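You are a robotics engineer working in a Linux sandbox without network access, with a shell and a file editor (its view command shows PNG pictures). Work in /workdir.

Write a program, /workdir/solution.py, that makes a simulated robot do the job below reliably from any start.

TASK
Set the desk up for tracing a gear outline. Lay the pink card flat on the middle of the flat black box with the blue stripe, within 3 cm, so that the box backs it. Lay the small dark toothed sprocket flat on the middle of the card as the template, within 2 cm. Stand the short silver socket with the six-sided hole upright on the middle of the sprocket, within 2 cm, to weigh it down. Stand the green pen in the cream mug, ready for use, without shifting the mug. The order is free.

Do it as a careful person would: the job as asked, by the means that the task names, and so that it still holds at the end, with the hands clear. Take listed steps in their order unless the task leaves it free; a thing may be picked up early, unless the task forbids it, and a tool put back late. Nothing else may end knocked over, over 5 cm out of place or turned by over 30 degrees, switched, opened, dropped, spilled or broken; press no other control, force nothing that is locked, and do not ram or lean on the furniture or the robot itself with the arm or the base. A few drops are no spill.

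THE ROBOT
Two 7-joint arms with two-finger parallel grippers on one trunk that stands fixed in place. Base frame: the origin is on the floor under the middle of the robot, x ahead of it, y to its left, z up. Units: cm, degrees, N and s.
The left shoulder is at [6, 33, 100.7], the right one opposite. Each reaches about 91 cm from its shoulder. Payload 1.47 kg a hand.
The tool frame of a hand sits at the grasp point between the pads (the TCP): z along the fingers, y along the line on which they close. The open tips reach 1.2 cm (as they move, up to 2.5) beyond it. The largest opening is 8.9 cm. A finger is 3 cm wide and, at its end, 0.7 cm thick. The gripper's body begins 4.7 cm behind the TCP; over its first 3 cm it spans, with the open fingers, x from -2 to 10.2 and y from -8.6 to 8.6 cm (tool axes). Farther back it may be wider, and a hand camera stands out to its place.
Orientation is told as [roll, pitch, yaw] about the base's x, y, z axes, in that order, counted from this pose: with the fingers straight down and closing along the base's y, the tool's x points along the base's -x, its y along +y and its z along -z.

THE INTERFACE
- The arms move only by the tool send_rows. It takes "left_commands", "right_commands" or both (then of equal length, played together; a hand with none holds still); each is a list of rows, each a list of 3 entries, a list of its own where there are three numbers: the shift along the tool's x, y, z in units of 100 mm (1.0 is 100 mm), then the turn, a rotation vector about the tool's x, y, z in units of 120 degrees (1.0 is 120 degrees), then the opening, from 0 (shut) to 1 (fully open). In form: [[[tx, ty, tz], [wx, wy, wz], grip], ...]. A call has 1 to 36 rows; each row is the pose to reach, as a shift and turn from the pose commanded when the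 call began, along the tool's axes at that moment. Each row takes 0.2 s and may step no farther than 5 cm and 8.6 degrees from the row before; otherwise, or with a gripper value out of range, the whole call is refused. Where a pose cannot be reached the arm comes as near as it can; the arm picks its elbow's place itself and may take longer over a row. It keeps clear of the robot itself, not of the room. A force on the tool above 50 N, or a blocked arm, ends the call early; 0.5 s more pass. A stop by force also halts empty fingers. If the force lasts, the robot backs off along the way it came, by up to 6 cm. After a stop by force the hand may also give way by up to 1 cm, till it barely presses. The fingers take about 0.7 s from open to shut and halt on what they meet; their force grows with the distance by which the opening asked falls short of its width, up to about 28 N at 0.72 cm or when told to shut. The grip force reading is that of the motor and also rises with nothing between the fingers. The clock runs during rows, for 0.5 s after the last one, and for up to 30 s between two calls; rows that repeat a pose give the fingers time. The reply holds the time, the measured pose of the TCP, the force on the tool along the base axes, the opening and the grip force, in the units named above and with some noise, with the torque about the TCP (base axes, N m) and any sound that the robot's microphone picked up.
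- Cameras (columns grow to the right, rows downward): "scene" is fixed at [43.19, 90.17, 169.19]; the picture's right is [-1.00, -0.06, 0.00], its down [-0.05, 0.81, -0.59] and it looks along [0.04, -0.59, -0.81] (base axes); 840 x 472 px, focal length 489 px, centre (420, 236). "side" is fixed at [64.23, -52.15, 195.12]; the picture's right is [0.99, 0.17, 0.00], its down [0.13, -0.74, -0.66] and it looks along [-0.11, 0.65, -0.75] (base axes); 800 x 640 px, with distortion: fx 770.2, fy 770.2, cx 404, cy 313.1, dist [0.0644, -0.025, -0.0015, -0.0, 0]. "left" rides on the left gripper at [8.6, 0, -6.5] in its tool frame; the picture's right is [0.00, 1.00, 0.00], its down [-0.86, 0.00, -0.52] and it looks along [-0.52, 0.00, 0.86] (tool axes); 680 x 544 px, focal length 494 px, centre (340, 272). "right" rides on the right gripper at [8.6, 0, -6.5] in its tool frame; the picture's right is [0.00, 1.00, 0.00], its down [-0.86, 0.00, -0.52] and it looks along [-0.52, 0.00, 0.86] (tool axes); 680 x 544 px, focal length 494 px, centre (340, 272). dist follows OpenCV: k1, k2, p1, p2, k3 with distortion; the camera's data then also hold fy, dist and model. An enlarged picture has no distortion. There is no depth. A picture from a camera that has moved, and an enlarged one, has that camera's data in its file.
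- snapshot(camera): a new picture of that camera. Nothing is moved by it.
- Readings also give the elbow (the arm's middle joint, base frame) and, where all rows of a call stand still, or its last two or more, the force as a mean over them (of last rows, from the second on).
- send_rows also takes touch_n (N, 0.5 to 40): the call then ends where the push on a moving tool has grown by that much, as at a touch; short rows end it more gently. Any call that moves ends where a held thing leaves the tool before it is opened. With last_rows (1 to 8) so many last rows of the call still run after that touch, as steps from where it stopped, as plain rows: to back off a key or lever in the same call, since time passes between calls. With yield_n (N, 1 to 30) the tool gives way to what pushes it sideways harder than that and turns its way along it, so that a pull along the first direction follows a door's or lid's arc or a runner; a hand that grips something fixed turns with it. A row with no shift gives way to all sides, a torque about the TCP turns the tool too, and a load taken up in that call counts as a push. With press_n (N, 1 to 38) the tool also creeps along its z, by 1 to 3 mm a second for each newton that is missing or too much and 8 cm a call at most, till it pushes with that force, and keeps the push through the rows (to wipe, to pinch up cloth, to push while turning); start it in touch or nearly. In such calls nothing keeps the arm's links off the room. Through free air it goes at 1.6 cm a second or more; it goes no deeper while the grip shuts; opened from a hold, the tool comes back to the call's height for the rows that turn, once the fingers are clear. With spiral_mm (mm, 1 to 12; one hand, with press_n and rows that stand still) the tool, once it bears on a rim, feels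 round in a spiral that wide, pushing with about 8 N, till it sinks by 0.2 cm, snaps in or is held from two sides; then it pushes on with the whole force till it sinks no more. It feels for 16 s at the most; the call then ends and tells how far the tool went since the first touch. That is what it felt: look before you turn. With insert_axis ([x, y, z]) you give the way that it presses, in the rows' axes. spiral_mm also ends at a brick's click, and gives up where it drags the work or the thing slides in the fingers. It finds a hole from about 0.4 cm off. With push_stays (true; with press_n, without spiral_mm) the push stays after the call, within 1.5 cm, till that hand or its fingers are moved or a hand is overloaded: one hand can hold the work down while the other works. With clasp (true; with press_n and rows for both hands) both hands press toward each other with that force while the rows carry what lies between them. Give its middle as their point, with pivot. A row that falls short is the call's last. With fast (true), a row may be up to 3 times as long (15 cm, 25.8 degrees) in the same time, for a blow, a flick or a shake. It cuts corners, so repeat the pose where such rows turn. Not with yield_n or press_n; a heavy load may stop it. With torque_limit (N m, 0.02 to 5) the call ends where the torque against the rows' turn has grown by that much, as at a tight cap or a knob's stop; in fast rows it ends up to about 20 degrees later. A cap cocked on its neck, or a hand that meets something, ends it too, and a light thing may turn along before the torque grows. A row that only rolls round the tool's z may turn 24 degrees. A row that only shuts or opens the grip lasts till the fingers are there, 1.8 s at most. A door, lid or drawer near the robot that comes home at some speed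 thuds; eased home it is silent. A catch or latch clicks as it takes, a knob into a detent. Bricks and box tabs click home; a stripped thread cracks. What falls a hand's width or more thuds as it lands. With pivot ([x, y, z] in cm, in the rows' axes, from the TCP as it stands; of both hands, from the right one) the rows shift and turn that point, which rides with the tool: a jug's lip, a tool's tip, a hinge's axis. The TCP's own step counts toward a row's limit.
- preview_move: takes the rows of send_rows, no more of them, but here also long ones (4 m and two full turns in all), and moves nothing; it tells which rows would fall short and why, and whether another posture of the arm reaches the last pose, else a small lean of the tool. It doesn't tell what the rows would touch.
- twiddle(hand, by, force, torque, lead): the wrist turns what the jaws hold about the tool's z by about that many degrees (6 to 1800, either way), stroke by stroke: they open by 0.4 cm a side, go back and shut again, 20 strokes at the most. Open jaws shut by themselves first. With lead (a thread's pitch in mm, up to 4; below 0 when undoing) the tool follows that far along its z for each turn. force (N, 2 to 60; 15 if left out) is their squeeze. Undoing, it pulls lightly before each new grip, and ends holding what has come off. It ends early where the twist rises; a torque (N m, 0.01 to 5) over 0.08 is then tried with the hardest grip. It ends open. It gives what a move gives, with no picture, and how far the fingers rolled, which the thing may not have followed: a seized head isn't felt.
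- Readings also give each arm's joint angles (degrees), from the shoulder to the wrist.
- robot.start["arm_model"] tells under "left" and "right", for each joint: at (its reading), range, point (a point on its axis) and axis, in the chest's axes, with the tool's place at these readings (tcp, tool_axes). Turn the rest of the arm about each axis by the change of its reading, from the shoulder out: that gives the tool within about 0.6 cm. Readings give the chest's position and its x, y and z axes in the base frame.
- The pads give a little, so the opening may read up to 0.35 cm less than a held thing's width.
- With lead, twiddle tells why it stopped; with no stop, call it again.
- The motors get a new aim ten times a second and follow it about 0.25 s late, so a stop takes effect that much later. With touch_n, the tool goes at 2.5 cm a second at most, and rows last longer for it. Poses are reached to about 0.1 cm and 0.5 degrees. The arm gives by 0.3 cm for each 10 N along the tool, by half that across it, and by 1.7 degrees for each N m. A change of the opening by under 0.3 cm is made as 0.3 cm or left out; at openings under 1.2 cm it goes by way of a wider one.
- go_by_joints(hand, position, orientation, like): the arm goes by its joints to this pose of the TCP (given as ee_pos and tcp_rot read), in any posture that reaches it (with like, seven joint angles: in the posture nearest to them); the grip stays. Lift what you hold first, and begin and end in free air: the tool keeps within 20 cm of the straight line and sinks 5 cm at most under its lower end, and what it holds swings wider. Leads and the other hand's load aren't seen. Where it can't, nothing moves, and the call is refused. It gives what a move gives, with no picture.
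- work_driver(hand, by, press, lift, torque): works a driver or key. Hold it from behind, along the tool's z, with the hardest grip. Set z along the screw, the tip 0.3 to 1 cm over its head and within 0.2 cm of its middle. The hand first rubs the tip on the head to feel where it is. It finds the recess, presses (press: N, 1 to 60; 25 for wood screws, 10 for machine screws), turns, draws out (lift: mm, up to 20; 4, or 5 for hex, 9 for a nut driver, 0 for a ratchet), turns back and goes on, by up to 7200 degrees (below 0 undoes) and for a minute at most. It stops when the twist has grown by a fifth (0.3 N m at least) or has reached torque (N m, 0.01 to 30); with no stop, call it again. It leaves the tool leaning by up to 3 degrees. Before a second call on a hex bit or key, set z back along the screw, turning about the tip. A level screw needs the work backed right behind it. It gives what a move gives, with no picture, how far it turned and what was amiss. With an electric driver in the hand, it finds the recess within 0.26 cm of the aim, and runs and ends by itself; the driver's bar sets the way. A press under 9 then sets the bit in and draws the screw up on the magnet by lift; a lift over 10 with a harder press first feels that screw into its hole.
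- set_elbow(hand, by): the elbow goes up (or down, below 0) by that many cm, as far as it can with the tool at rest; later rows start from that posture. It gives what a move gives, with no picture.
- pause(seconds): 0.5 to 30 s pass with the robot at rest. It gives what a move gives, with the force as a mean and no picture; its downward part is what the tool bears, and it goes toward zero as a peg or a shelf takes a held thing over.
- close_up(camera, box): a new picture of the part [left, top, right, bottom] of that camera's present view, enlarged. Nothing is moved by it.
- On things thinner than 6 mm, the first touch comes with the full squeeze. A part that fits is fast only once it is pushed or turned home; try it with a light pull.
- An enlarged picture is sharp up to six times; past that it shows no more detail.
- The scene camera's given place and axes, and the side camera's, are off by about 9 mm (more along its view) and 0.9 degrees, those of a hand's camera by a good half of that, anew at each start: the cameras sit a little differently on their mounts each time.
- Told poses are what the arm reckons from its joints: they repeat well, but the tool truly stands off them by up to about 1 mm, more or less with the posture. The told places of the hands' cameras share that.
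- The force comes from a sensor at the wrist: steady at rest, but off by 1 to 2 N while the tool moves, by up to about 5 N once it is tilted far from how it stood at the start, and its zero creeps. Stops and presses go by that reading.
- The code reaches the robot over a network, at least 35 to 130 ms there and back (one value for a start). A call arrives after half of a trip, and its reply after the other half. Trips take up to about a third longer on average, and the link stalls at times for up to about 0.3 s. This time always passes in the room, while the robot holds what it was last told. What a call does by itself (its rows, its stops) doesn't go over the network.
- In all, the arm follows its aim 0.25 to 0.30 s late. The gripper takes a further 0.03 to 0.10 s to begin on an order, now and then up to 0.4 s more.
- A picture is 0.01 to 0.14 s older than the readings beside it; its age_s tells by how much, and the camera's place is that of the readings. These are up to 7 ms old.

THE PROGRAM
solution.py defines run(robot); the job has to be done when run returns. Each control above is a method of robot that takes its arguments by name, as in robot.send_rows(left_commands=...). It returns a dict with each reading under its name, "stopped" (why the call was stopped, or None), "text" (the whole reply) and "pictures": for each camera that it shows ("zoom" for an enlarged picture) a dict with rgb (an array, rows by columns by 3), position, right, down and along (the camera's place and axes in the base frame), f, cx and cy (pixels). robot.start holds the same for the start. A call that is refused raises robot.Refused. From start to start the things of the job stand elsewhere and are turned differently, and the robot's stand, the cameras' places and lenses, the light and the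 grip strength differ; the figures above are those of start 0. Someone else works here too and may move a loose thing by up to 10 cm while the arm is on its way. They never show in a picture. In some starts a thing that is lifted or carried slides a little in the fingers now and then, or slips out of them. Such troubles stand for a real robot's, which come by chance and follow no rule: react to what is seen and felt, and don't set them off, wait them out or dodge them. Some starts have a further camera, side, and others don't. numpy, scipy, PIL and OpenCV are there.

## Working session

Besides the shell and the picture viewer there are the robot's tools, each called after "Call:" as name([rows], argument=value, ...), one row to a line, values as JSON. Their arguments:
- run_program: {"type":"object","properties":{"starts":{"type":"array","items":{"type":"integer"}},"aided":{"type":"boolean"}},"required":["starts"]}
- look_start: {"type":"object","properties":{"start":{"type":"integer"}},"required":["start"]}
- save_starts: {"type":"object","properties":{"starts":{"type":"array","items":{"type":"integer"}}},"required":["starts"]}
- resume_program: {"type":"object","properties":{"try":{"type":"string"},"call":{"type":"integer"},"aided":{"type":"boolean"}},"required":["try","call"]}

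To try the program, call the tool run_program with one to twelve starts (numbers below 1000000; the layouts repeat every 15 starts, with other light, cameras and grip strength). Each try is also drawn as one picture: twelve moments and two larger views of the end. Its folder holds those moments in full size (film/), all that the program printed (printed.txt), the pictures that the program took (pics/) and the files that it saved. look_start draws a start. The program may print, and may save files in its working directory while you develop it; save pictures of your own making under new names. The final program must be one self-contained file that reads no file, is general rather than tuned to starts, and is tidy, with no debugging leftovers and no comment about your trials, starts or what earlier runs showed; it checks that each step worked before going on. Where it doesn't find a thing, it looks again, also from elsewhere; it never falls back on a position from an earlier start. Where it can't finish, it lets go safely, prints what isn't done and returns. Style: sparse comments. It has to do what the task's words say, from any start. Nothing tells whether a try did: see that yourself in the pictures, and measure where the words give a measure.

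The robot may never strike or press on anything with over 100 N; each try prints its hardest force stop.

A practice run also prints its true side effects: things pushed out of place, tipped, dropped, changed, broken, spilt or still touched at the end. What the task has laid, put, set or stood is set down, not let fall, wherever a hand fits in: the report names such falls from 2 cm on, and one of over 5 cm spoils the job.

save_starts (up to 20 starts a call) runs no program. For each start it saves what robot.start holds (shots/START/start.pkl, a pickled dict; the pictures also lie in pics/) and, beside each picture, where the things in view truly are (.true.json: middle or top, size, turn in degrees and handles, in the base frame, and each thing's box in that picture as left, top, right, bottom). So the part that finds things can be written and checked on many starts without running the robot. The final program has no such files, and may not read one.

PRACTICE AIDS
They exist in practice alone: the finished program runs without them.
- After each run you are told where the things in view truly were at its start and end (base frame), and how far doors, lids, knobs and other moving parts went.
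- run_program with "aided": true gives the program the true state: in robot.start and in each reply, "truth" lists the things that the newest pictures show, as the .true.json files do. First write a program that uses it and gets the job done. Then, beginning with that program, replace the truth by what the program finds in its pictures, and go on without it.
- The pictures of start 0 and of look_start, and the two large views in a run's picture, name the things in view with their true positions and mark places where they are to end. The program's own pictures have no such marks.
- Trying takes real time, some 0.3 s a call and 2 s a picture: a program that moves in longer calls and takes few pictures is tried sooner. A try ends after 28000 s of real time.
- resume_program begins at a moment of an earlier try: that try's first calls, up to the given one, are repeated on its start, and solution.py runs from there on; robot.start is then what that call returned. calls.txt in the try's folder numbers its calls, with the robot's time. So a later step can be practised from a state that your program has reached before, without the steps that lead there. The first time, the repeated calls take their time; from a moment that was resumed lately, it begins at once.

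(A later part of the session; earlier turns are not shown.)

```bash
cd /workdir && sed -n 520,1160p solution.py
```

```text
    def park(self):
        if not self.parked:
            self.travel(self.resting)

    def go(self, approach):
        self.other.park()
        self.shunned.append(approach.joints)
        self.travel(approach.joints)
        if len(approach.poses) > 1 and not self.can_follow(approach.poses[1:]):
            raise Setback(f"the {self.side} arm cannot go on from this posture")
        self.shunned.pop()

    def glide(self, approach):
        """Go slowly in a straight line to the approach's beginning, if all of it can be followed that way."""
        way = [step for a, b in zip([self.commanded, *approach.poses], approach.poses) for step in between(a, b, 3, 8)]
        track = [self.joints[None]]
        for tcp, tool in way:
            joints, reached = self.chain.solve(track[-1], tcp[None], tool[None], 10)
            if not reached[0]:
                return False
            track.append(joints)
        track, first = np.vstack(track[1:]), len(between(self.commanded, approach.poses[0], 3, 8))
        gaps = self.gap(track, approach.opening, approach.touches, approach.load)
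        if gaps.min() < 0.4 or self.travel_gap(track[:first]).min() < 1.0 or not self.can_follow(approach.poses):
            return False
        self.move(approach.poses[0], stride=1.2)
        return True

    def can_follow(self, poses):
        try:
            reply = self.robot.preview_move(**self._commands([(*pose, self.grip) for pose in poses]))
        except self.robot.Refused:
            return False
        return "would fall short" not in reply["text"]

    def _hop(self, goal):
        """Go in steps that are the shorter the less room there is to stray; returns whether the posture was kept."""
        start = self.joints
        postures = np.linspace(start, goal, 9)
        way, tools = self.chain.forward(postures)[:2]
        gap = self.travel_gap(postures).min()
        size = np.abs((goal - start) * JOINT_WEIGHTS).max()
        sag = min(way[0, 2], way[-1, 2]) - way[:, 2].min()
        bulge = norm(way - np.linspace(way[0], way[-1], 9)).max()
        short = size < np.clip(10 * gap, 14, 60) and sag < 2.5 and bulge < np.clip(gap - 1.5, 0.7, 9)
        if not (short and self._by_joints(goal, way[-1], tools[-1])):
            if not short or size > 20:
                return self._hop((start + goal) / 2) and self._hop(goal)
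            self.move(*zip(way[1:], tools[1:]))
        return np.abs((goal - self.joints) * JOINT_WEIGHTS).max() < 10

    def _by_joints(self, joints, tcp, tool):
        """Returns whether the robot took the move on; close to itself it only follows rows."""
        facing = Rotation.from_matrix(tool @ FINGERS_DOWN).as_euler("xyz", degrees=True)
        try:
            reply = self.robot.go_by_joints(hand=self.side, position=tcp.tolist(), orientation=facing.tolist(),
                                            like=joints.tolist())
        except self.robot.Refused:
            return False
        stopped = self._heed(reply, (tcp, tool))
        if stopped:
            raise Setback(f"the {self.side} arm was stopped: {stopped}")
        return True

    def withdraw(self):
        """Leave a tight place by the straight move that has most room."""
        pose = self.pose
        if self.travel_gap(self.joints[None])[0] > 3:
            return

        def room_towards(end):
            tcp, tool = (np.array(part) for part in zip(*between(pose, end, 1.0, 5.0)))
            return np.minimum(self.hand_gap(tcp, tool, self.opening, load=self.load), 2.0).mean()

        slanting = [(pose[0] + 4 * way + 6 * Z, pose[1]) for way in (X, self.sign * Y)]
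        ends = sorted([backed(pose, 7.0), raised(pose, 7.0), *slanting], key=room_towards, reverse=True)
        enough = room_towards(ends[0]) - 0.3
        end = next((end for end in ends if room_towards(end) > enough and self.can_follow([end])), None)
        stopped = end and self.play(self.rows([end], 1.5))
        if stopped:
            raise Setback(f"the {self.side} arm was stopped: {stopped}")

    def _commands(self, rows):
        origin, frame = self.commanded
        return {f"{self.side}_commands": [
            [(frame.T @ (tcp - origin) / 10).tolist(),
             (Rotation.from_matrix(frame.T @ tool).as_rotvec(degrees=True) / 120).tolist(), float(grip)]
            for tcp, tool, grip in rows]}

    def _heed(self, reply, target):
        self.readings.update(reply)
        tcp, tool = self.pose
        arrived = norm(tcp - target[0]) < 0.25 and angle_between(tool, target[1]) < 1.0
        self.commanded = target if arrived and not reply["stopped"] else (tcp, tool)
        slipped = self.opening < max(0.55 * self.held_width, self.held_width - 0.8)
        if self.held_width and (slipped or "left the tool" in (reply["stopped"] or "")):
            self.held_width = 0.0
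            raise Setback(f"the {self.held[0].name} slipped")
        return reply["stopped"]

    def play(self, rows, **options):
        """Play rows of (position, axes, grip); returns why they were stopped, if they were."""
        for first in range(0, len(rows), 36):
            batch = rows[first:first + 36]
            try:
                reply = self.robot.send_rows(**self._commands(batch), **options)
            except self.robot.Refused as refusal:
                raise Setback(f"the {self.side} arm refused a move: {refusal}")
            self.grip = batch[-1][2]
            stopped = self._heed(reply, batch[-1][:2])
            if stopped:
                return stopped
        return None

    def rows(self, poses, stride=3.0, swing=6.0, opening=None):
        steps = [step for a, b in zip([self.commanded, *poses], poses) for step in between(a, b, stride, swing)]
        last = self.grip if opening is None else min(1.0, opening / FULL_OPENING)
        return [(*step, grip) for step, grip in zip(steps, np.linspace(self.grip, last, len(steps) + 1)[1:])]

    def move(self, *poses, stride=3.0, opening=None):
        stopped = self.play(self.rows(poses, stride, opening=opening))
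        if stopped:
            raise Setback(f"the {self.side} arm was stopped: {stopped}")
        if norm(self.pose[0] - poses[-1][0]) > 0.7:
            raise Setback(f"the {self.side} arm fell short")

    def feel(self, pose, force=2.5, stride=0.4):
        """Go slowly towards the pose; returns whether something was touched on the way."""
        stopped = self.play(self.rows([pose], stride, 2.0), touch_n=force)
        if stopped and "force" not in stopped:
            raise Setback(f"the {self.side} arm was stopped: {stopped}")
        return bool(stopped)

    def set_opening(self, opening):
        grip = min(1.0, opening / FULL_OPENING)
        if abs(grip - self.grip) > 0.01:
            self.play([(*self.commanded, grip)])

    def shut(self):
        self.play([(*self.commanded, 0.0)])
        self.play([(*self.commanded, 0.0)] * 2)

    def take(self, thing, grip):
        self.held, self.load, self.held_width = (thing, grip), held_spheres(thing, grip), self.opening

    def release(self, opening, steps=6):
        self.held, self.load, self.held_width = None, None, 0.0
        grips = np.linspace(self.opening + 0.4, opening, steps) / FULL_OPENING
        self.play([(*self.commanded, min(grip, 1.0)) for grip in grips])


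# ---------------------------------------------------------------- cameras

BEHIND = -1e4


def ramp(values, zero, one):
    return np.clip((values - zero) / (one - zero), 0, 1).astype(np.float32)


def tones(rgb):
    """Log brightness, warmth (red over blue) and greenness of each pixel."""
    red, green, blue = cv2.split(np.log(cv2.GaussianBlur(rgb.astype(np.float32), (0, 0), 0.8) + 3))
    return cv2.merge([green, red - blue, green - (red + blue) / 2])


class Picture:
    """A hand camera's picture, as maps of colours told apart from the desk's brown."""

    def __init__(self, data, camera, pose, opening, desk_tone=None, load=None):
        self.camera = camera
        self.rgb = np.ascontiguousarray(data["rgb"], np.uint8)
        self.told_eye = np.array(data["position"], float)
        self.told_axes = Rotation.from_matrix(np.array([data["right"], data["down"], data["along"]]).T).as_matrix()
        self.lens = np.array([[data["f"], 0, data["cx"] - 0.5], [0, data["f"], data["cy"] - 0.5], [0, 0, 1]])
        self.pose, self.opening, self.load = pose, opening, load
        self.set_mount(np.zeros(6))
        self.mask_hand(0.7)

        some = tones(self.rgb)[::4, ::4].reshape(-1, 3)
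        brown = some[(some[:, 1] > 0.42) & (np.abs(some[:, 2] - 0.1) < 0.1)]
        self.desk_tone = np.median(brown, 0) if len(brown) > 1500 or desk_tone is None else desk_tone

    @property
    @lru_cache(maxsize=1)
    def maps(self):
        light, warm, green = cv2.split(tones(self.rgb) - self.desk_tone)
        cool, blue, pink = ramp(warm, -0.12, -0.26), ramp(warm, -0.9, -1.2), ramp(green, -0.14, -0.26)
        pink *= ramp(light, -0.8, -0.5) * (1 - blue)
        leafy = ramp(green, 0.09, 0.2)
        dark = np.maximum(cool * ramp(light, -0.1, -0.35), ramp(light, -1.0, -1.3)) * (1 - pink)
        return {
            "light": light, "shade": -light, "cool": cool, "pink": pink, "blue": blue, "green": leafy,
            "plain": ramp(cv2.morphologyEx(light, cv2.MORPH_GRADIENT, np.ones((5, 5))), 0.14, 0.07),
            "silver": ramp(warm, -0.08, -0.2) * ramp(light, -0.65, -0.4) * (1 - blue) * (1 - pink),
            "dark": dark * (1 - blue) * (1 - leafy),
            "black or blue": np.maximum(dark, blue),
            "grey": ramp(warm, -0.15, -0.3) * (1 - blue) * (1 - pink) * (1 - leafy),
            "cream": ramp(warm, -0.05, -0.13) * ramp(warm, -0.55, -0.4) * ramp(light, -0.2, 0.1) * (1 - pink),
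            "desk": ramp(np.abs(warm), 0.2, 0.12) * ramp(np.abs(green), 0.09, 0.05) * ramp(light, -1.3, -1.0),
        }

    def mask_hand(self, margin):
        tcp, tool = self.pose
        reach, pad = tip_reach(self.opening), self.opening / 2
        shapes = []
        for side, (thickness, end) in itertools.product((1, -1), ((0.7, reach), (1.4, reach - 1.0))):
            faces = side * (pad - margin), side * (pad + thickness + margin)
            shapes.append(np.array(list(itertools.product((-1.5 - margin, 1.5 + margin), faces, (-3.5, end + margin)))))
        if self.load is not None:
            corners = np.vstack([np.eye(3), -np.eye(3)])
            shapes.append((self.load[:, None, :3] + corners * (self.load[:, None, 3:] + 0.5)).reshape(-1, 3))
        self.unblocked = np.ones(self.rgb.shape[:2], np.uint8)
        for shape in shapes:
            pixels = self.pixels(tcp + shape @ tool.T)
            pixels = np.clip(pixels[pixels[:, 0] != BEHIND], -5000, 5000)
            if len(pixels) > 2:
                cv2.fillConvexPoly(self.unblocked, cv2.convexHull(pixels.astype(np.int32)), 0)

    def set_mount(self, mount):
        self.eye = self.told_eye + self.told_axes @ mount[:3]
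        self.axes = self.told_axes @ turn(mount[3:], 1.0)

    def pixels(self, points):
        seen = (points - self.eye) @ self.axes
        flat = seen[..., :2] / np.maximum(seen[..., 2:], 1)
        return np.where(seen[..., 2:] > 1, flat * self.lens.diagonal()[:2] + self.lens[:2, 2], BEHIND)

    def rays(self, pixels):
        flat = (pixels - self.lens[:2, 2]) / self.lens.diagonal()[:2]
        rays = np.concatenate([flat, np.ones_like(flat[..., :1])], -1) @ self.axes.T
        return rays / norm(rays)[..., None]

    def sample(self, image, points, nearest=False):
        """Values of an image of this picture's size where the points appear; zero outside it."""
        at = self.pixels(points).astype(np.float32).reshape(-1, 2)
        padded = np.pad(at, ((0, -len(at) % 256), (0, 0))).reshape(-1, 256, 2)
        values = cv2.remap(image, padded, None, cv2.INTER_NEAREST if nearest else cv2.INTER_LINEAR)
        return values.reshape(-1, *image.shape[2:])[:len(at)].reshape(*points.shape[:-1], *image.shape[2:])


def closest_points(eyes, rays):
    """For pairs of rays (2, n, 3): the midpoints where they pass each other and their miss in radians."""
    base, normal = eyes[1] - eyes[0], np.cross(*rays)
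    reach = [(np.cross(base, ray) * normal).sum(1) / ((normal ** 2).sum(1) + 1e-9) for ray in rays[::-1]]
    middle = (eyes[0] + rays[0] * reach[0][:, None] + eyes[1] + rays[1] * reach[1][:, None]) / 2
    return middle, (base * normal).sum(1) / (norm(normal) + 1e-9) / np.maximum(np.hypot(*reach), 10.0)


class Calibration:
    """How each hand camera truly sits on its mount, and the desk's height, from features seen twice."""

    def __init__(self, pictures):
        self.pictures = pictures
        features = [self._features(picture) for picture in pictures]
        matches = []
        for i, j in itertools.combinations(range(len(pictures)), 2):
            (at, codes, bare), (other_at, other_codes, other_bare) = features[i], features[j]
            if min(len(at), len(other_at)) > 2 and norm(pictures[i].eye - pictures[j].eye) > 6:
                matches += [((i, j), (at[best.queryIdx], other_at[best.trainIdx]),
                             bare[best.queryIdx] and other_bare[best.trainIdx])
                            for best, second in cv2.BFMatcher().knnMatch(codes, other_codes, k=2)
                            if best.distance < 0.75 * second.distance]
        if len(matches) < 40:
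            raise Setback("too little was seen twice to find the desk")
        owners, pixels, self.bare = (np.array(part) for part in zip(*matches))
        self.owners, self.pixels = owners.T, pixels.transpose(1, 0, 2)
        self.values = np.zeros(12)
        for gate, noise in ((0.04, 0.006), (0.012, 0.002), (0.005, 0.0012)):
            self._adjust(gate, noise)
        heights = np.sort(self._meet(self.values)[0][self._on_desk(), 2])
        crowd = np.searchsorted(heights, heights + 0.8) - np.searchsorted(heights, heights - 0.8)
        if crowd.max(initial=0) < 8:
            raise Setback("the desk's top was not found")
        self.level = float(np.median(heights[np.abs(heights - heights[crowd.argmax()]) < 1.2]))

    @staticmethod
    def _features(picture):
        """Keypoints, their descriptors and whether each lies on the bare desk."""
        grey = cv2.GaussianBlur(cv2.cvtColor(picture.rgb, cv2.COLOR_RGB2GRAY), (0, 0), 0.8)
        bare = (cv2.blur(picture.maps["desk"], (15, 15)) > 0.85).astype(np.uint8)
        light = cv2.GaussianBlur(picture.maps["light"], (0, 0), 1.5)
        stains = np.clip(128 + 700 * (light - cv2.GaussianBlur(light, (0, 0), 14)), 0, 255).astype(np.uint8)
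        at, codes, flags = [], [], []
        for image, flag in ((cv2.createCLAHE(2.0, (4, 4)).apply(grey), False), (stains, True)):
            keys, found = cv2.SIFT_create(900, contrastThreshold=0.015).detectAndCompute(
                image, picture.unblocked * (bare == flag))
            if keys:
                at += [key.pt for key in keys]
                codes += list(found)
                flags += [flag] * len(keys)
< truncated lines 292-373 >
...card":
        return [Cue({"pink": 1}, *across(*rectangle(length, width, height, (6, 6)), [1.0] if coarse else [0.15, 0.6]))]
    if kind == "box":
        slant = np.array([1.0, 0.457, 0.0]) / np.hypot(1, 0.457)
        spine = np.array([[-2.1 - 0.457 * y, y, height] for y in (-6.0, -5.3, -4.6, 0.0, 4.6, 5.3, 6.0)])
        stripe = across(np.vstack([spine + 1.68 * slant, spine - 1.68 * slant]), np.repeat([slant, -slant], 7, 0),
                        [1.0] if coarse else [0.2, 0.6])
        sides = across(*outline(*rectangle(length, width, height, (8, 8))), [2.5] if coarse else [0.2, 0.8])
        return [Cue({"dark": 1, "black or blue": 1}, *sides, weight=2.0),
                Cue({"blue": 1}, *stripe, may_be_covered=True)]
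    if kind == "pen":
        def flanks(xs):
            spine = np.array([[x, 0, 0.5] for x in xs])
            return (np.vstack([spine, spine] if coarse else [spine + Y * 0.25, spine - Y * 0.25]),
                    np.vstack([spine + Y * 1.1, spine - Y * 1.1]))
        ends = np.array([[end + way * gap, 0, 0.85]
                         for gap in (-0.2, -0.7, 0.2, 0.7) for end, way in ((1.9, 1), (-6.1, -1))])
        return [Cue({"green": 1}, *flanks([-5.4, -4.2, -3, -2, -0.4, 1.2]), weight=2.0),
                Cue({"green": 1}, ends[:4], ends[4:]), Cue({"dark": 1}, *flanks([2.6, 3.6, 4.6]))]
    if kind == "sprocket":
        steel, teeth = {"grey": 1, "shade": 0.4}, np.arange(13) * 360.0 / 13
        disc = Cue(steel, circle(2.5, height, 13)[0], circle(4.2, height / 2, 13)[0])
        notches = [np.vstack([along(angles) * radius for radius in radii]) + Z * height / 2 for angles, radii in
                   ((teeth, (3.1, 3.4)), (teeth + 180 / 13, (3.2, 3.45)))]
        return [disc] if coarse else [disc, Cue(steel, *notches, weight=2.0)]
    # The socket mirrors the room where it faces up, and the desk elsewhere.
    mirror = {"grey": 1, "cool": 1, "silver": 1, "light": 0.5}
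    if kind == "lying socket":
        view = 0.0 if eye is None else bearing([eye[2] - 2.1, eye[1]])
        band, xs = view / 2 + np.linspace(-24, 24, 7), np.linspace(-1.4, 1.4, 4)
        ends = [Cue(mirror, *(barrel([side * x], band, 2.05) for x in ((1.2, 2.5) if coarse else (1.6, 1.95))))
                for side in (1, -1)]
        flanks = [Cue(mirror, barrel(xs, [view / 2 + side * 24] * 2, 2.05),
                      barrel(xs, [view + side * 58, view + side * 90], 2.6)) for side in (1, -1)]
        return ends + flanks + [Cue({"silver": 1}, barrel(xs, band, 2.05), circle(4.0, 2.1, 28)[0], weight=3.0)]
    if kind in ("socket", "upturned socket"):
        flats = along(np.arange(6) * 60.0 + 30)
        spots = np.vstack([flats * 1.39 + np.cross(Z, flats) * t + Z * height for t in (-0.4, 0, 0.4)])
        top = Cue(mirror, *(circle(radius, height, 16)[0] for radius in ((1.7, 2.7) if coarse else (1.85, 2.35))))
        brink = across(spots, -np.tile(flats, (3, 1)), [0.17])
        hole = Cue({"light": 0.2, "shade": 0.3, "blue": 0.5}, *brink, patchy=True)
        plain = Cue({"plain": 1}, *(circle(radius, height, 16)[0] for radius in (1.45, 2.08)))
        return [top] if coarse else [top, hole if kind == "socket" else plain]
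    rim, normals = circle(3.73, height)
    gap = 0.7 if coarse else 0.5
    return [Cue({"light": 0.25}, np.vstack([rim, rim]), np.vstack([rim + gap * normals, rim - gap * normals])),
            Cue({"cream": 1}, rim, circle(7.5, height)[0], weight=0.5)]


# Key colour, its distance from the middle at most, grid, yaw period, yaw step, least score.
SEARCH = {
    "box": ("blue", 8.0, 1.5, 360.0, 10.0, 0.72),
    "card": ("pink", 4.0, 1.0, 180.0, 12.0, 0.76),
    "pen": ("green", 1.0, 0.4, 360.0, 6.0, 0.76),
    "sprocket": ("grey", 1.5, 0.6, 360.0 / 13, None, 0.75),
    "socket": ("cool", 1.5, 0.4, 60.0, None, 0.8),
    "upturned socket": ("cool", 1.5, 0.4, 0.0, None, 0.8),
    "lying socket": ("cool", 1.5, 0.5, 180.0, 30.0, 0.86),
    "mug": ("cream", 4.5, 0.35, 0.0, None, 0.66),
}


def rate(picture, marks, feet, yaws):
    """For each pose: how well the cues hold where they can be seen, and the share that can be seen."""
    east, north = along(yaws)[:, None], along(yaws + 90)[:, None]
    total, seen, weights = 0.0, 0.0, sum(cue.weight for cue in marks)
    for cue in marks:
        local = np.vstack([cue.inner, cue.outer])
        points = feet[:, None] + local[:, :1] * east + local[:, 1:2] * north + local[:, 2:] * Z
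        layers = [picture.unblocked.astype(np.float32)] + [picture.maps[key] / step for key, step in cue.steps.items()]
        inner, outer = np.split(picture.sample(cv2.merge(layers), points), 2, 1)
        visible = np.minimum(inner[..., 0], outer[..., 0]) > 0.99
        falls = np.clip((inner - outer)[..., 1:], -0.5, 1)
        if cue.may_be_covered:
            falls[picture.sample(picture.maps["pink"], points[:, :len(cue.inner)]) > 0.5] = 0.8
        if cue.patchy:
            falls = falls.max(-1, keepdims=True)
        total = total + cue.weight / weights * (falls * visible[..., None]).mean(1).max(-1)
        seen = seen + cue.weight / weights * visible.mean(1)
    return total / np.maximum(seen, 0.05), seen


def merit(score, seen):
    return score * seen + 0.35 * (1 - seen)


def refine(picture, thing, span):
    """The best-fitting pose near the given one."""
    period, stride = SEARCH[thing.kind][3:5]
    swing = stride or period / 2
    steps = np.linspace(-1, 1, 7)
    while span > 0.08:
        moves = np.array(list(itertools.product(steps, steps, steps if period else [0.0])))
        feet, yaws = thing.foot + moves * [span, span, 0], thing.yaw + moves[:, 2] * swing
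        score, seen = rate(picture, cues(thing.kind, thing.local(picture.eye)), feet, yaws)
        worth = merit(score, seen)
        near_best = worth > worth.max() - 0.004
        middle = moves[near_best].mean(0)
        best = np.flatnonzero(near_best)[norm(moves[near_best] - middle).argmin()]
        thing = Thing(thing.kind, feet[best], float(yaws[best]), float(score[best]), float(seen[best]))
        span, swing = span * 0.45, swing * 0.5
    return thing


def support(room, name, points):
    """Height of what the named thing would rest on with its middle at each point."""
    heights = np.full(points.shape[:-1], room.level)
    below = STACK[:STACK.index(name)] if name in STACK else ("box",) * (name == "pen")
    for other in below:
        if other in room.things:
            thing = room.things[other]
            heights = np.where(thing.covers(points), np.maximum(heights, thing.top[2]), heights)
    return heights


def fits(picture, room, kind):
    """The few poses in which a thing of this kind best fits the picture."""
    colour, reach, grid, period, stride, _ = SEARCH[kind]
    xs, ys = np.arange(room.front - 0.5, room.back, grid), np.arange(*room.ends, grid)
    feet = np.stack([*np.meshgrid(xs, ys), np.zeros((len(ys), len(xs)))], -1)
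    feet[..., 2] = support(room, kind.split()[-1], feet)
    tops = feet + Z * SIZES[kind][2]
    keyed = picture.sample(picture.maps[colour] * picture.unblocked, tops) > 0.5
    steep = picture.eye[2] - tops[..., 2] > 0.3 * norm(picture.eye - tops)
    feet = feet[ndimage.maximum_filter(keyed, 2 * int(reach / grid) + 1) & steep]
    if kind != "mug" and "mug" in room.things:
        feet = feet[~room.things["mug"].covers(feet)]
    if not len(feet):
        return
    yaws = np.arange(0, period, stride) if stride else np.zeros(1)
    marks = cues(kind, coarse=True)
    worth = np.hstack([[merit(*rate(picture, marks, some, np.full(len(some), yaw))) for yaw in yaws]
                       for some in np.array_split(feet, 1 + len(feet) // 3000)])
    for _ in range(4):
        turned, spot = np.unravel_index(worth.argmax(), worth.shape)
        if worth[turned, spot] < 0.3:
            return
        thing = refine(picture, Thing(kind, feet[spot], yaws[turned]), max(0.6, 1.6 * grid))
        if thing.name == "socket":
            thing.score -= 0.4 * (1 - thing.in_view)
        if kind == "lying socket":
            thing.score -= 0.12 * (1 - streaks(picture, thing))
        yield thing
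        close = norm(feet - feet[spot]) < 3.0
        worth[np.ix_(np.abs(wrap(yaws - yaws[turned], period or 360)) < 40, close)] = -1


def detect(picture, room, kinds, least_seen=0.7, expected=None):
    """A thing of one of these kinds as the picture shows it, or None. A fit where it is expected may be weaker."""
    def credit(thing):
        # Teeth that reach over the card's edge hardly show against the box.
        on_card = thing.kind == "sprocket" and "card" in room.things and room.things["card"].covers(thing.foot, -1.0)
        if not expected or expected.kind != thing.kind:
            return 0.1 * on_card
        # Seen in part, the box looks alike end for end.
        alike = 0.06 * (np.cos(np.radians(thing.yaw - expected.yaw)) - 1) * (thing.kind == "box")
        return 0.12 * (apart(thing.foot, expected.foot) < 1.5) + 0.1 * on_card + alike

    def margin(thing):
        return thing.score + credit(thing) - SEARCH[thing.kind][-1]

    found = [max((thing for thing in fits(picture, room, kind) if margin(thing) > 0 and thing.in_view >= least_seen),
                 key=lambda thing: merit(thing.score, thing.in_view) + credit(thing), default=None) for kind in kinds]
    thing = max(filter(None, found), key=lambda thing: margin(thing) - credit(thing) / 2, default=None)
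    if thing and thing.kind == "mug":
        thing.yaw = handle_bearing(picture, thing)
    if thing and thing.kind == "lying socket":
        thing.yaw = mouth_bearing(picture, thing, expected)
    return thing


def handle_bearing(picture, mug):
    angles = np.arange(0, 360, 5.0)
    spine = mug.foot + np.stack([along(angles) * r + Z * z for r, z in ((5, 8.3), (5.8, 8.3), (6.6, 7.8))], 1)
    aside = along(angles + 90)[:, None] * 1.8
    light, left, right = (picture.sample(picture.maps["light"], spine + side * aside) for side in (0, 1, -1))
    ridge = np.clip(light - left, -0.3, 0.3) + np.clip(light - right, -0.3, 0.3)
    return float(angles[(ridge + picture.sample(picture.maps["cream"], spine)).mean(1).argmax()])


def streaks(picture, socket):
    """How clearly the reflections run along a lying socket's axis, from 0 to 1."""
    eye = socket.local(picture.eye)
    points = barrel(np.linspace(-0.8, 0.8, 5), bearing([eye[2] - 2.1, eye[1]]) / 2 + np.linspace(-33, 33, 7), 2.05)
    light = picture.sample(picture.maps["light"], socket.place(points)).reshape(5, 7)
    lengthwise, crosswise = (np.median(np.abs(np.diff(light, axis=axis))) for axis in (0, 1))
    return float(ramp(lengthwise / (crosswise + 1e-3), 1.2, 0.7))


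def mouth_bearing(picture, socket, expected):
    """Where a lying socket's mouth points: by the hole if an end is in view, else as it was expected."""
    eye = socket.local(picture.eye)
    if abs(eye[0]) - 1.8 < 0.25 * norm(eye):
        return expected.yaw + wrap(socket.yaw - expected.yaw, 180) if expected else socket.yaw
    hole, rim = (socket.place(barrel([1.8 * np.sign(eye[0])], np.arange(60, 301, 20), radius)) for radius in (0.9, 1.8))
    hollow = any(np.median(picture.sample(picture.maps[key], hole) - picture.sample(picture.maps[key], rim)) > step
                 for key, step in (("cool", 0.3), ("shade", 0.2)))
    return socket.yaw + 180 * (hollow != (eye[0] > 0))


def green_within_rim(picture, mug):
    """The area of the mug's mouth, in square cm, that shows green."""
    spots = np.stack(np.meshgrid(*[np.arange(-3.9, 4, 0.1)] * 2, 0.0), -1).reshape(-1, 3)
    green = picture.sample(picture.maps["green"] * picture.unblocked, mug.top + spots[norm(spots) < 3.9])
    return float((green > 0.5).sum() * 0.01)


def bare_share(picture, thing):
    """How much of the place where the thing should lie shows the desk instead."""
    rim = thing.outline(-0.9) - thing.foot
    points = thing.top + np.vstack([rim * share for share in (1.0, 0.8, 0.6)])
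    bare, visible = (picture.sample(image, points, True) for image in (desk_mask(picture), picture.unblocked))
    return bare.sum() / max(visible.sum(), 8)


def desk_mask(picture):
    return (cv2.blur(picture.maps["desk"], (3, 3)) > 0.5).astype(np.uint8) * picture.unblocked


def measure_desk(room, pictures):
    """Set the desk's front edge, back and ends from where the pictures show its top."""
    cell = 0.2
    xs, ys = np.arange(15, 120, cell), np.arange(-90, 95, 1.0)
    plane = np.stack([*np.meshgrid(xs, ys), np.full((len(ys), len(xs)), room.level)], -1)
    tops, fronts = [], []
    for picture in pictures:
        top = ndimage.binary_opening(picture.sample(desk_mask(picture), plane, True), np.ones((3, 11)))
        seen = ndimage.minimum_filter(picture.sample(picture.unblocked, plane, True), (3, 21)) > 0
        tops.append(top)
        first = top.argmax(1)
        rows = top.any(1) & seen[np.arange(len(ys)), first] & (xs[first] < picture.eye[0])
        fronts += list(xs[first[rows]] - cell / 2)
    labels, _ = ndimage.label(np.any(tops, 0))
    if not labels.any() or len(fronts) < 15:
        raise Setback("the desk's front edge was not found")
    top = labels == np.bincount(labels[labels > 0]).argmax()
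    rows = np.flatnonzero(top.sum(1) * cell > 8)
    fronts = np.array(fronts)
    room.front = float(np.median(fronts[fronts < np.percentile(fronts, 25) + 1.5]))
    room.back = float(np.percentile(xs[len(xs) - 1 - top[rows, ::-1].argmax(1)], 80))
    room.ends = (float(ys[rows[0]] - 3), float(ys[rows[-1]] + 3))


def map_clutter(room, pictures):
    """Whatever else stands on the desk: the columns of space through which no picture has seen its top."""
    xs, ys = np.arange(room.front + 1, room.back - 1.5), np.arange(*room.ends)
    plane = np.stack([*np.meshgrid(xs, ys), np.full((len(ys), len(xs)), room.level)], -1)
    if room.heights is None:
        room.heights = np.full(plane.shape[:2], 35)
    for thing in room.things.values():
        room.heights[thing.covers(plane, 2.0 if thing.name == "mug" else 1.2)] = 0
    if "mug" in room.things:
        room.heights[norm(plane - room.things["mug"].place(5.8 * X)) < 3.0] = 0
    for picture in pictures:
        mask = cv2.morphologyEx(desk_mask(picture), cv2.MORPH_CLOSE, np.ones((7, 7), np.uint8)) * picture.unblocked
        for height in range(room.heights.max()):
            room.heights[(room.heights > height) & (picture.sample(mask, plane + Z * height, True) > 0)] = height
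    heights = ndimage.grey_opening(room.heights, (2, 2))
    layers = [plane[heights > height] + Z * (height + 0.5) for height in range(35)]
    room.clutter = cKDTree(np.vstack([*layers, -100 * Z]))


# ---------------------------------------------------------------- looking

# For the left hand, mirrored for the right: the camera's place, the heading and the slant of its view.
FIRST_VIEWS = (((40, 6, 128), 145, 0), ((58, 12, 138), 170, -8), ((56, 42, 138), 195, -8), ((41, 52, 130), 200, 0))


def view_pose(eye, heading, slant):
```

```bash
cd /workdir && ls runs/042_start1005 runs/042_start1005/film; cat runs/042_start1005/printed.txt; python3 - <<'E'
import numpy as np
D={1005:([67.2,38.1],[67.9,38.4],[66.9,37.5],[66.8,37.7],[39.6,66.6],[41.1,62.9],-86),
1006:([55.7,-16.4],[56.3,-16.7],[55.0,-16.2],[55.1,-16.2],[36.5,34.2],[34.6,32.6],-152),
1007:([74.5,1.7],[75.2,1.4],[74.1,1.7],[74.1,1.5],[49.2,29.3],[50,28.5],58),
1008:([60.7,-3.4],[60.7,-3.9],[60,-3.6],[60.3,-3.9],[59.9,36.5],[57.9,35.6],-173),
1009:([62.5,-8.2],[62.9,-7.9],[62,-8.7],[61.9,-8.6],[38.4,41.5],[36.7,42.4],-134),
1010:([49.1,4.2],[49.6,4.4],[48.7,3.8],[48.8,4],[55.7,47.4],[54.9,45.9],167),
1011:([64.4,6.6],[64,7.1],[63.4,6.2],[63.5,6.3],[52.5,46.1],[51.8,43.3],-149),
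1012:([69.9,-9.9],[70.1,-9.6],[69.6,-10.4],[69.5,-10.6],[42.3,36.3],[44.4,33.2],-35),
1013:([77.5,19.3],[77.4,18.6],[76.8,18.9],[76.8,19],[60.5,51.7],[59.7,51.2],-49),
1014:([68.6,1.6],[69.1,2.2],[67.9,1.1],[68,1.2],[60.7,36.8],[59.2,33.1],-97),
1015:([70.6,14.6],[71.1,14.9],[70.4,13.9],[70.4,14.1],[34.4,49.4],[37.6,47.5],-4),
1016:([74.6,-9.2],[74.7,-9.5],[74.2,-9.6],[74.4,-9.3],[44.3,40.5],[45,37.6],-29)}
for k,(c,b,s,o,p,m,y) in D.items():
    c,b,s,o,p,m=map(np.array,(c,b,s,o,p,m)); n=np.linalg.norm
    ax=m-1.5*np.array([np.cos(np.radians(y)),np.sin(np.radians(y))])
    print(k,'card %.1f sprocket %.1f socket %.1f pen-from-mug-axis %.1f'%(n(c-b),n(s-c),n(o-s),n(p-ax)))
E
```

```text
runs/042_start1005:
calls.txt
film
film.png
pics
printed.txt
solution.py

runs/042_start1005/film:
00_0s.png
01_18s.png
02_38s.png
03_59s.png
04_77s.png
05_120s.png
06_134s.png
07_160s.png
08_190s.png
09_224s.png
10_252s.png
11_285s.png
The desk is set up.
1005 card 0.8 sprocket 0.7 socket 0.2 pen-from-mug-axis 2.6
1006 card 0.7 sprocket 0.7 socket 0.1 pen-from-mug-axis 1.1
1007 card 0.8 sprocket 0.4 socket 0.2 pen-from-mug-axis 2.1
1008 card 0.5 sprocket 0.7 socket 0.4 pen-from-mug-axis 0.9
1009 card 0.5 sprocket 0.7 socket 0.1 pen-from-mug-axis 2.1
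1010 card 0.5 sprocket 0.6 socket 0.2 pen-from-mug-axis 2.0
1011 card 0.6 sprocket 1.1 socket 0.1 pen-from-mug-axis 2.1
1012 card 0.4 sprocket 0.6 socket 0.2 pen-from-mug-axis 2.4
1013 card 0.7 sprocket 0.8 socket 0.1 pen-from-mug-axis 1.9
1014 card 0.8 sprocket 0.9 socket 0.1 pen-from-mug-axis 2.6
1015 card 0.6 sprocket 0.7 socket 0.2 pen-from-mug-axis 2.5
1016 card 0.3 sprocket 0.6 socket 0.4 pen-from-mug-axis 2.3
```

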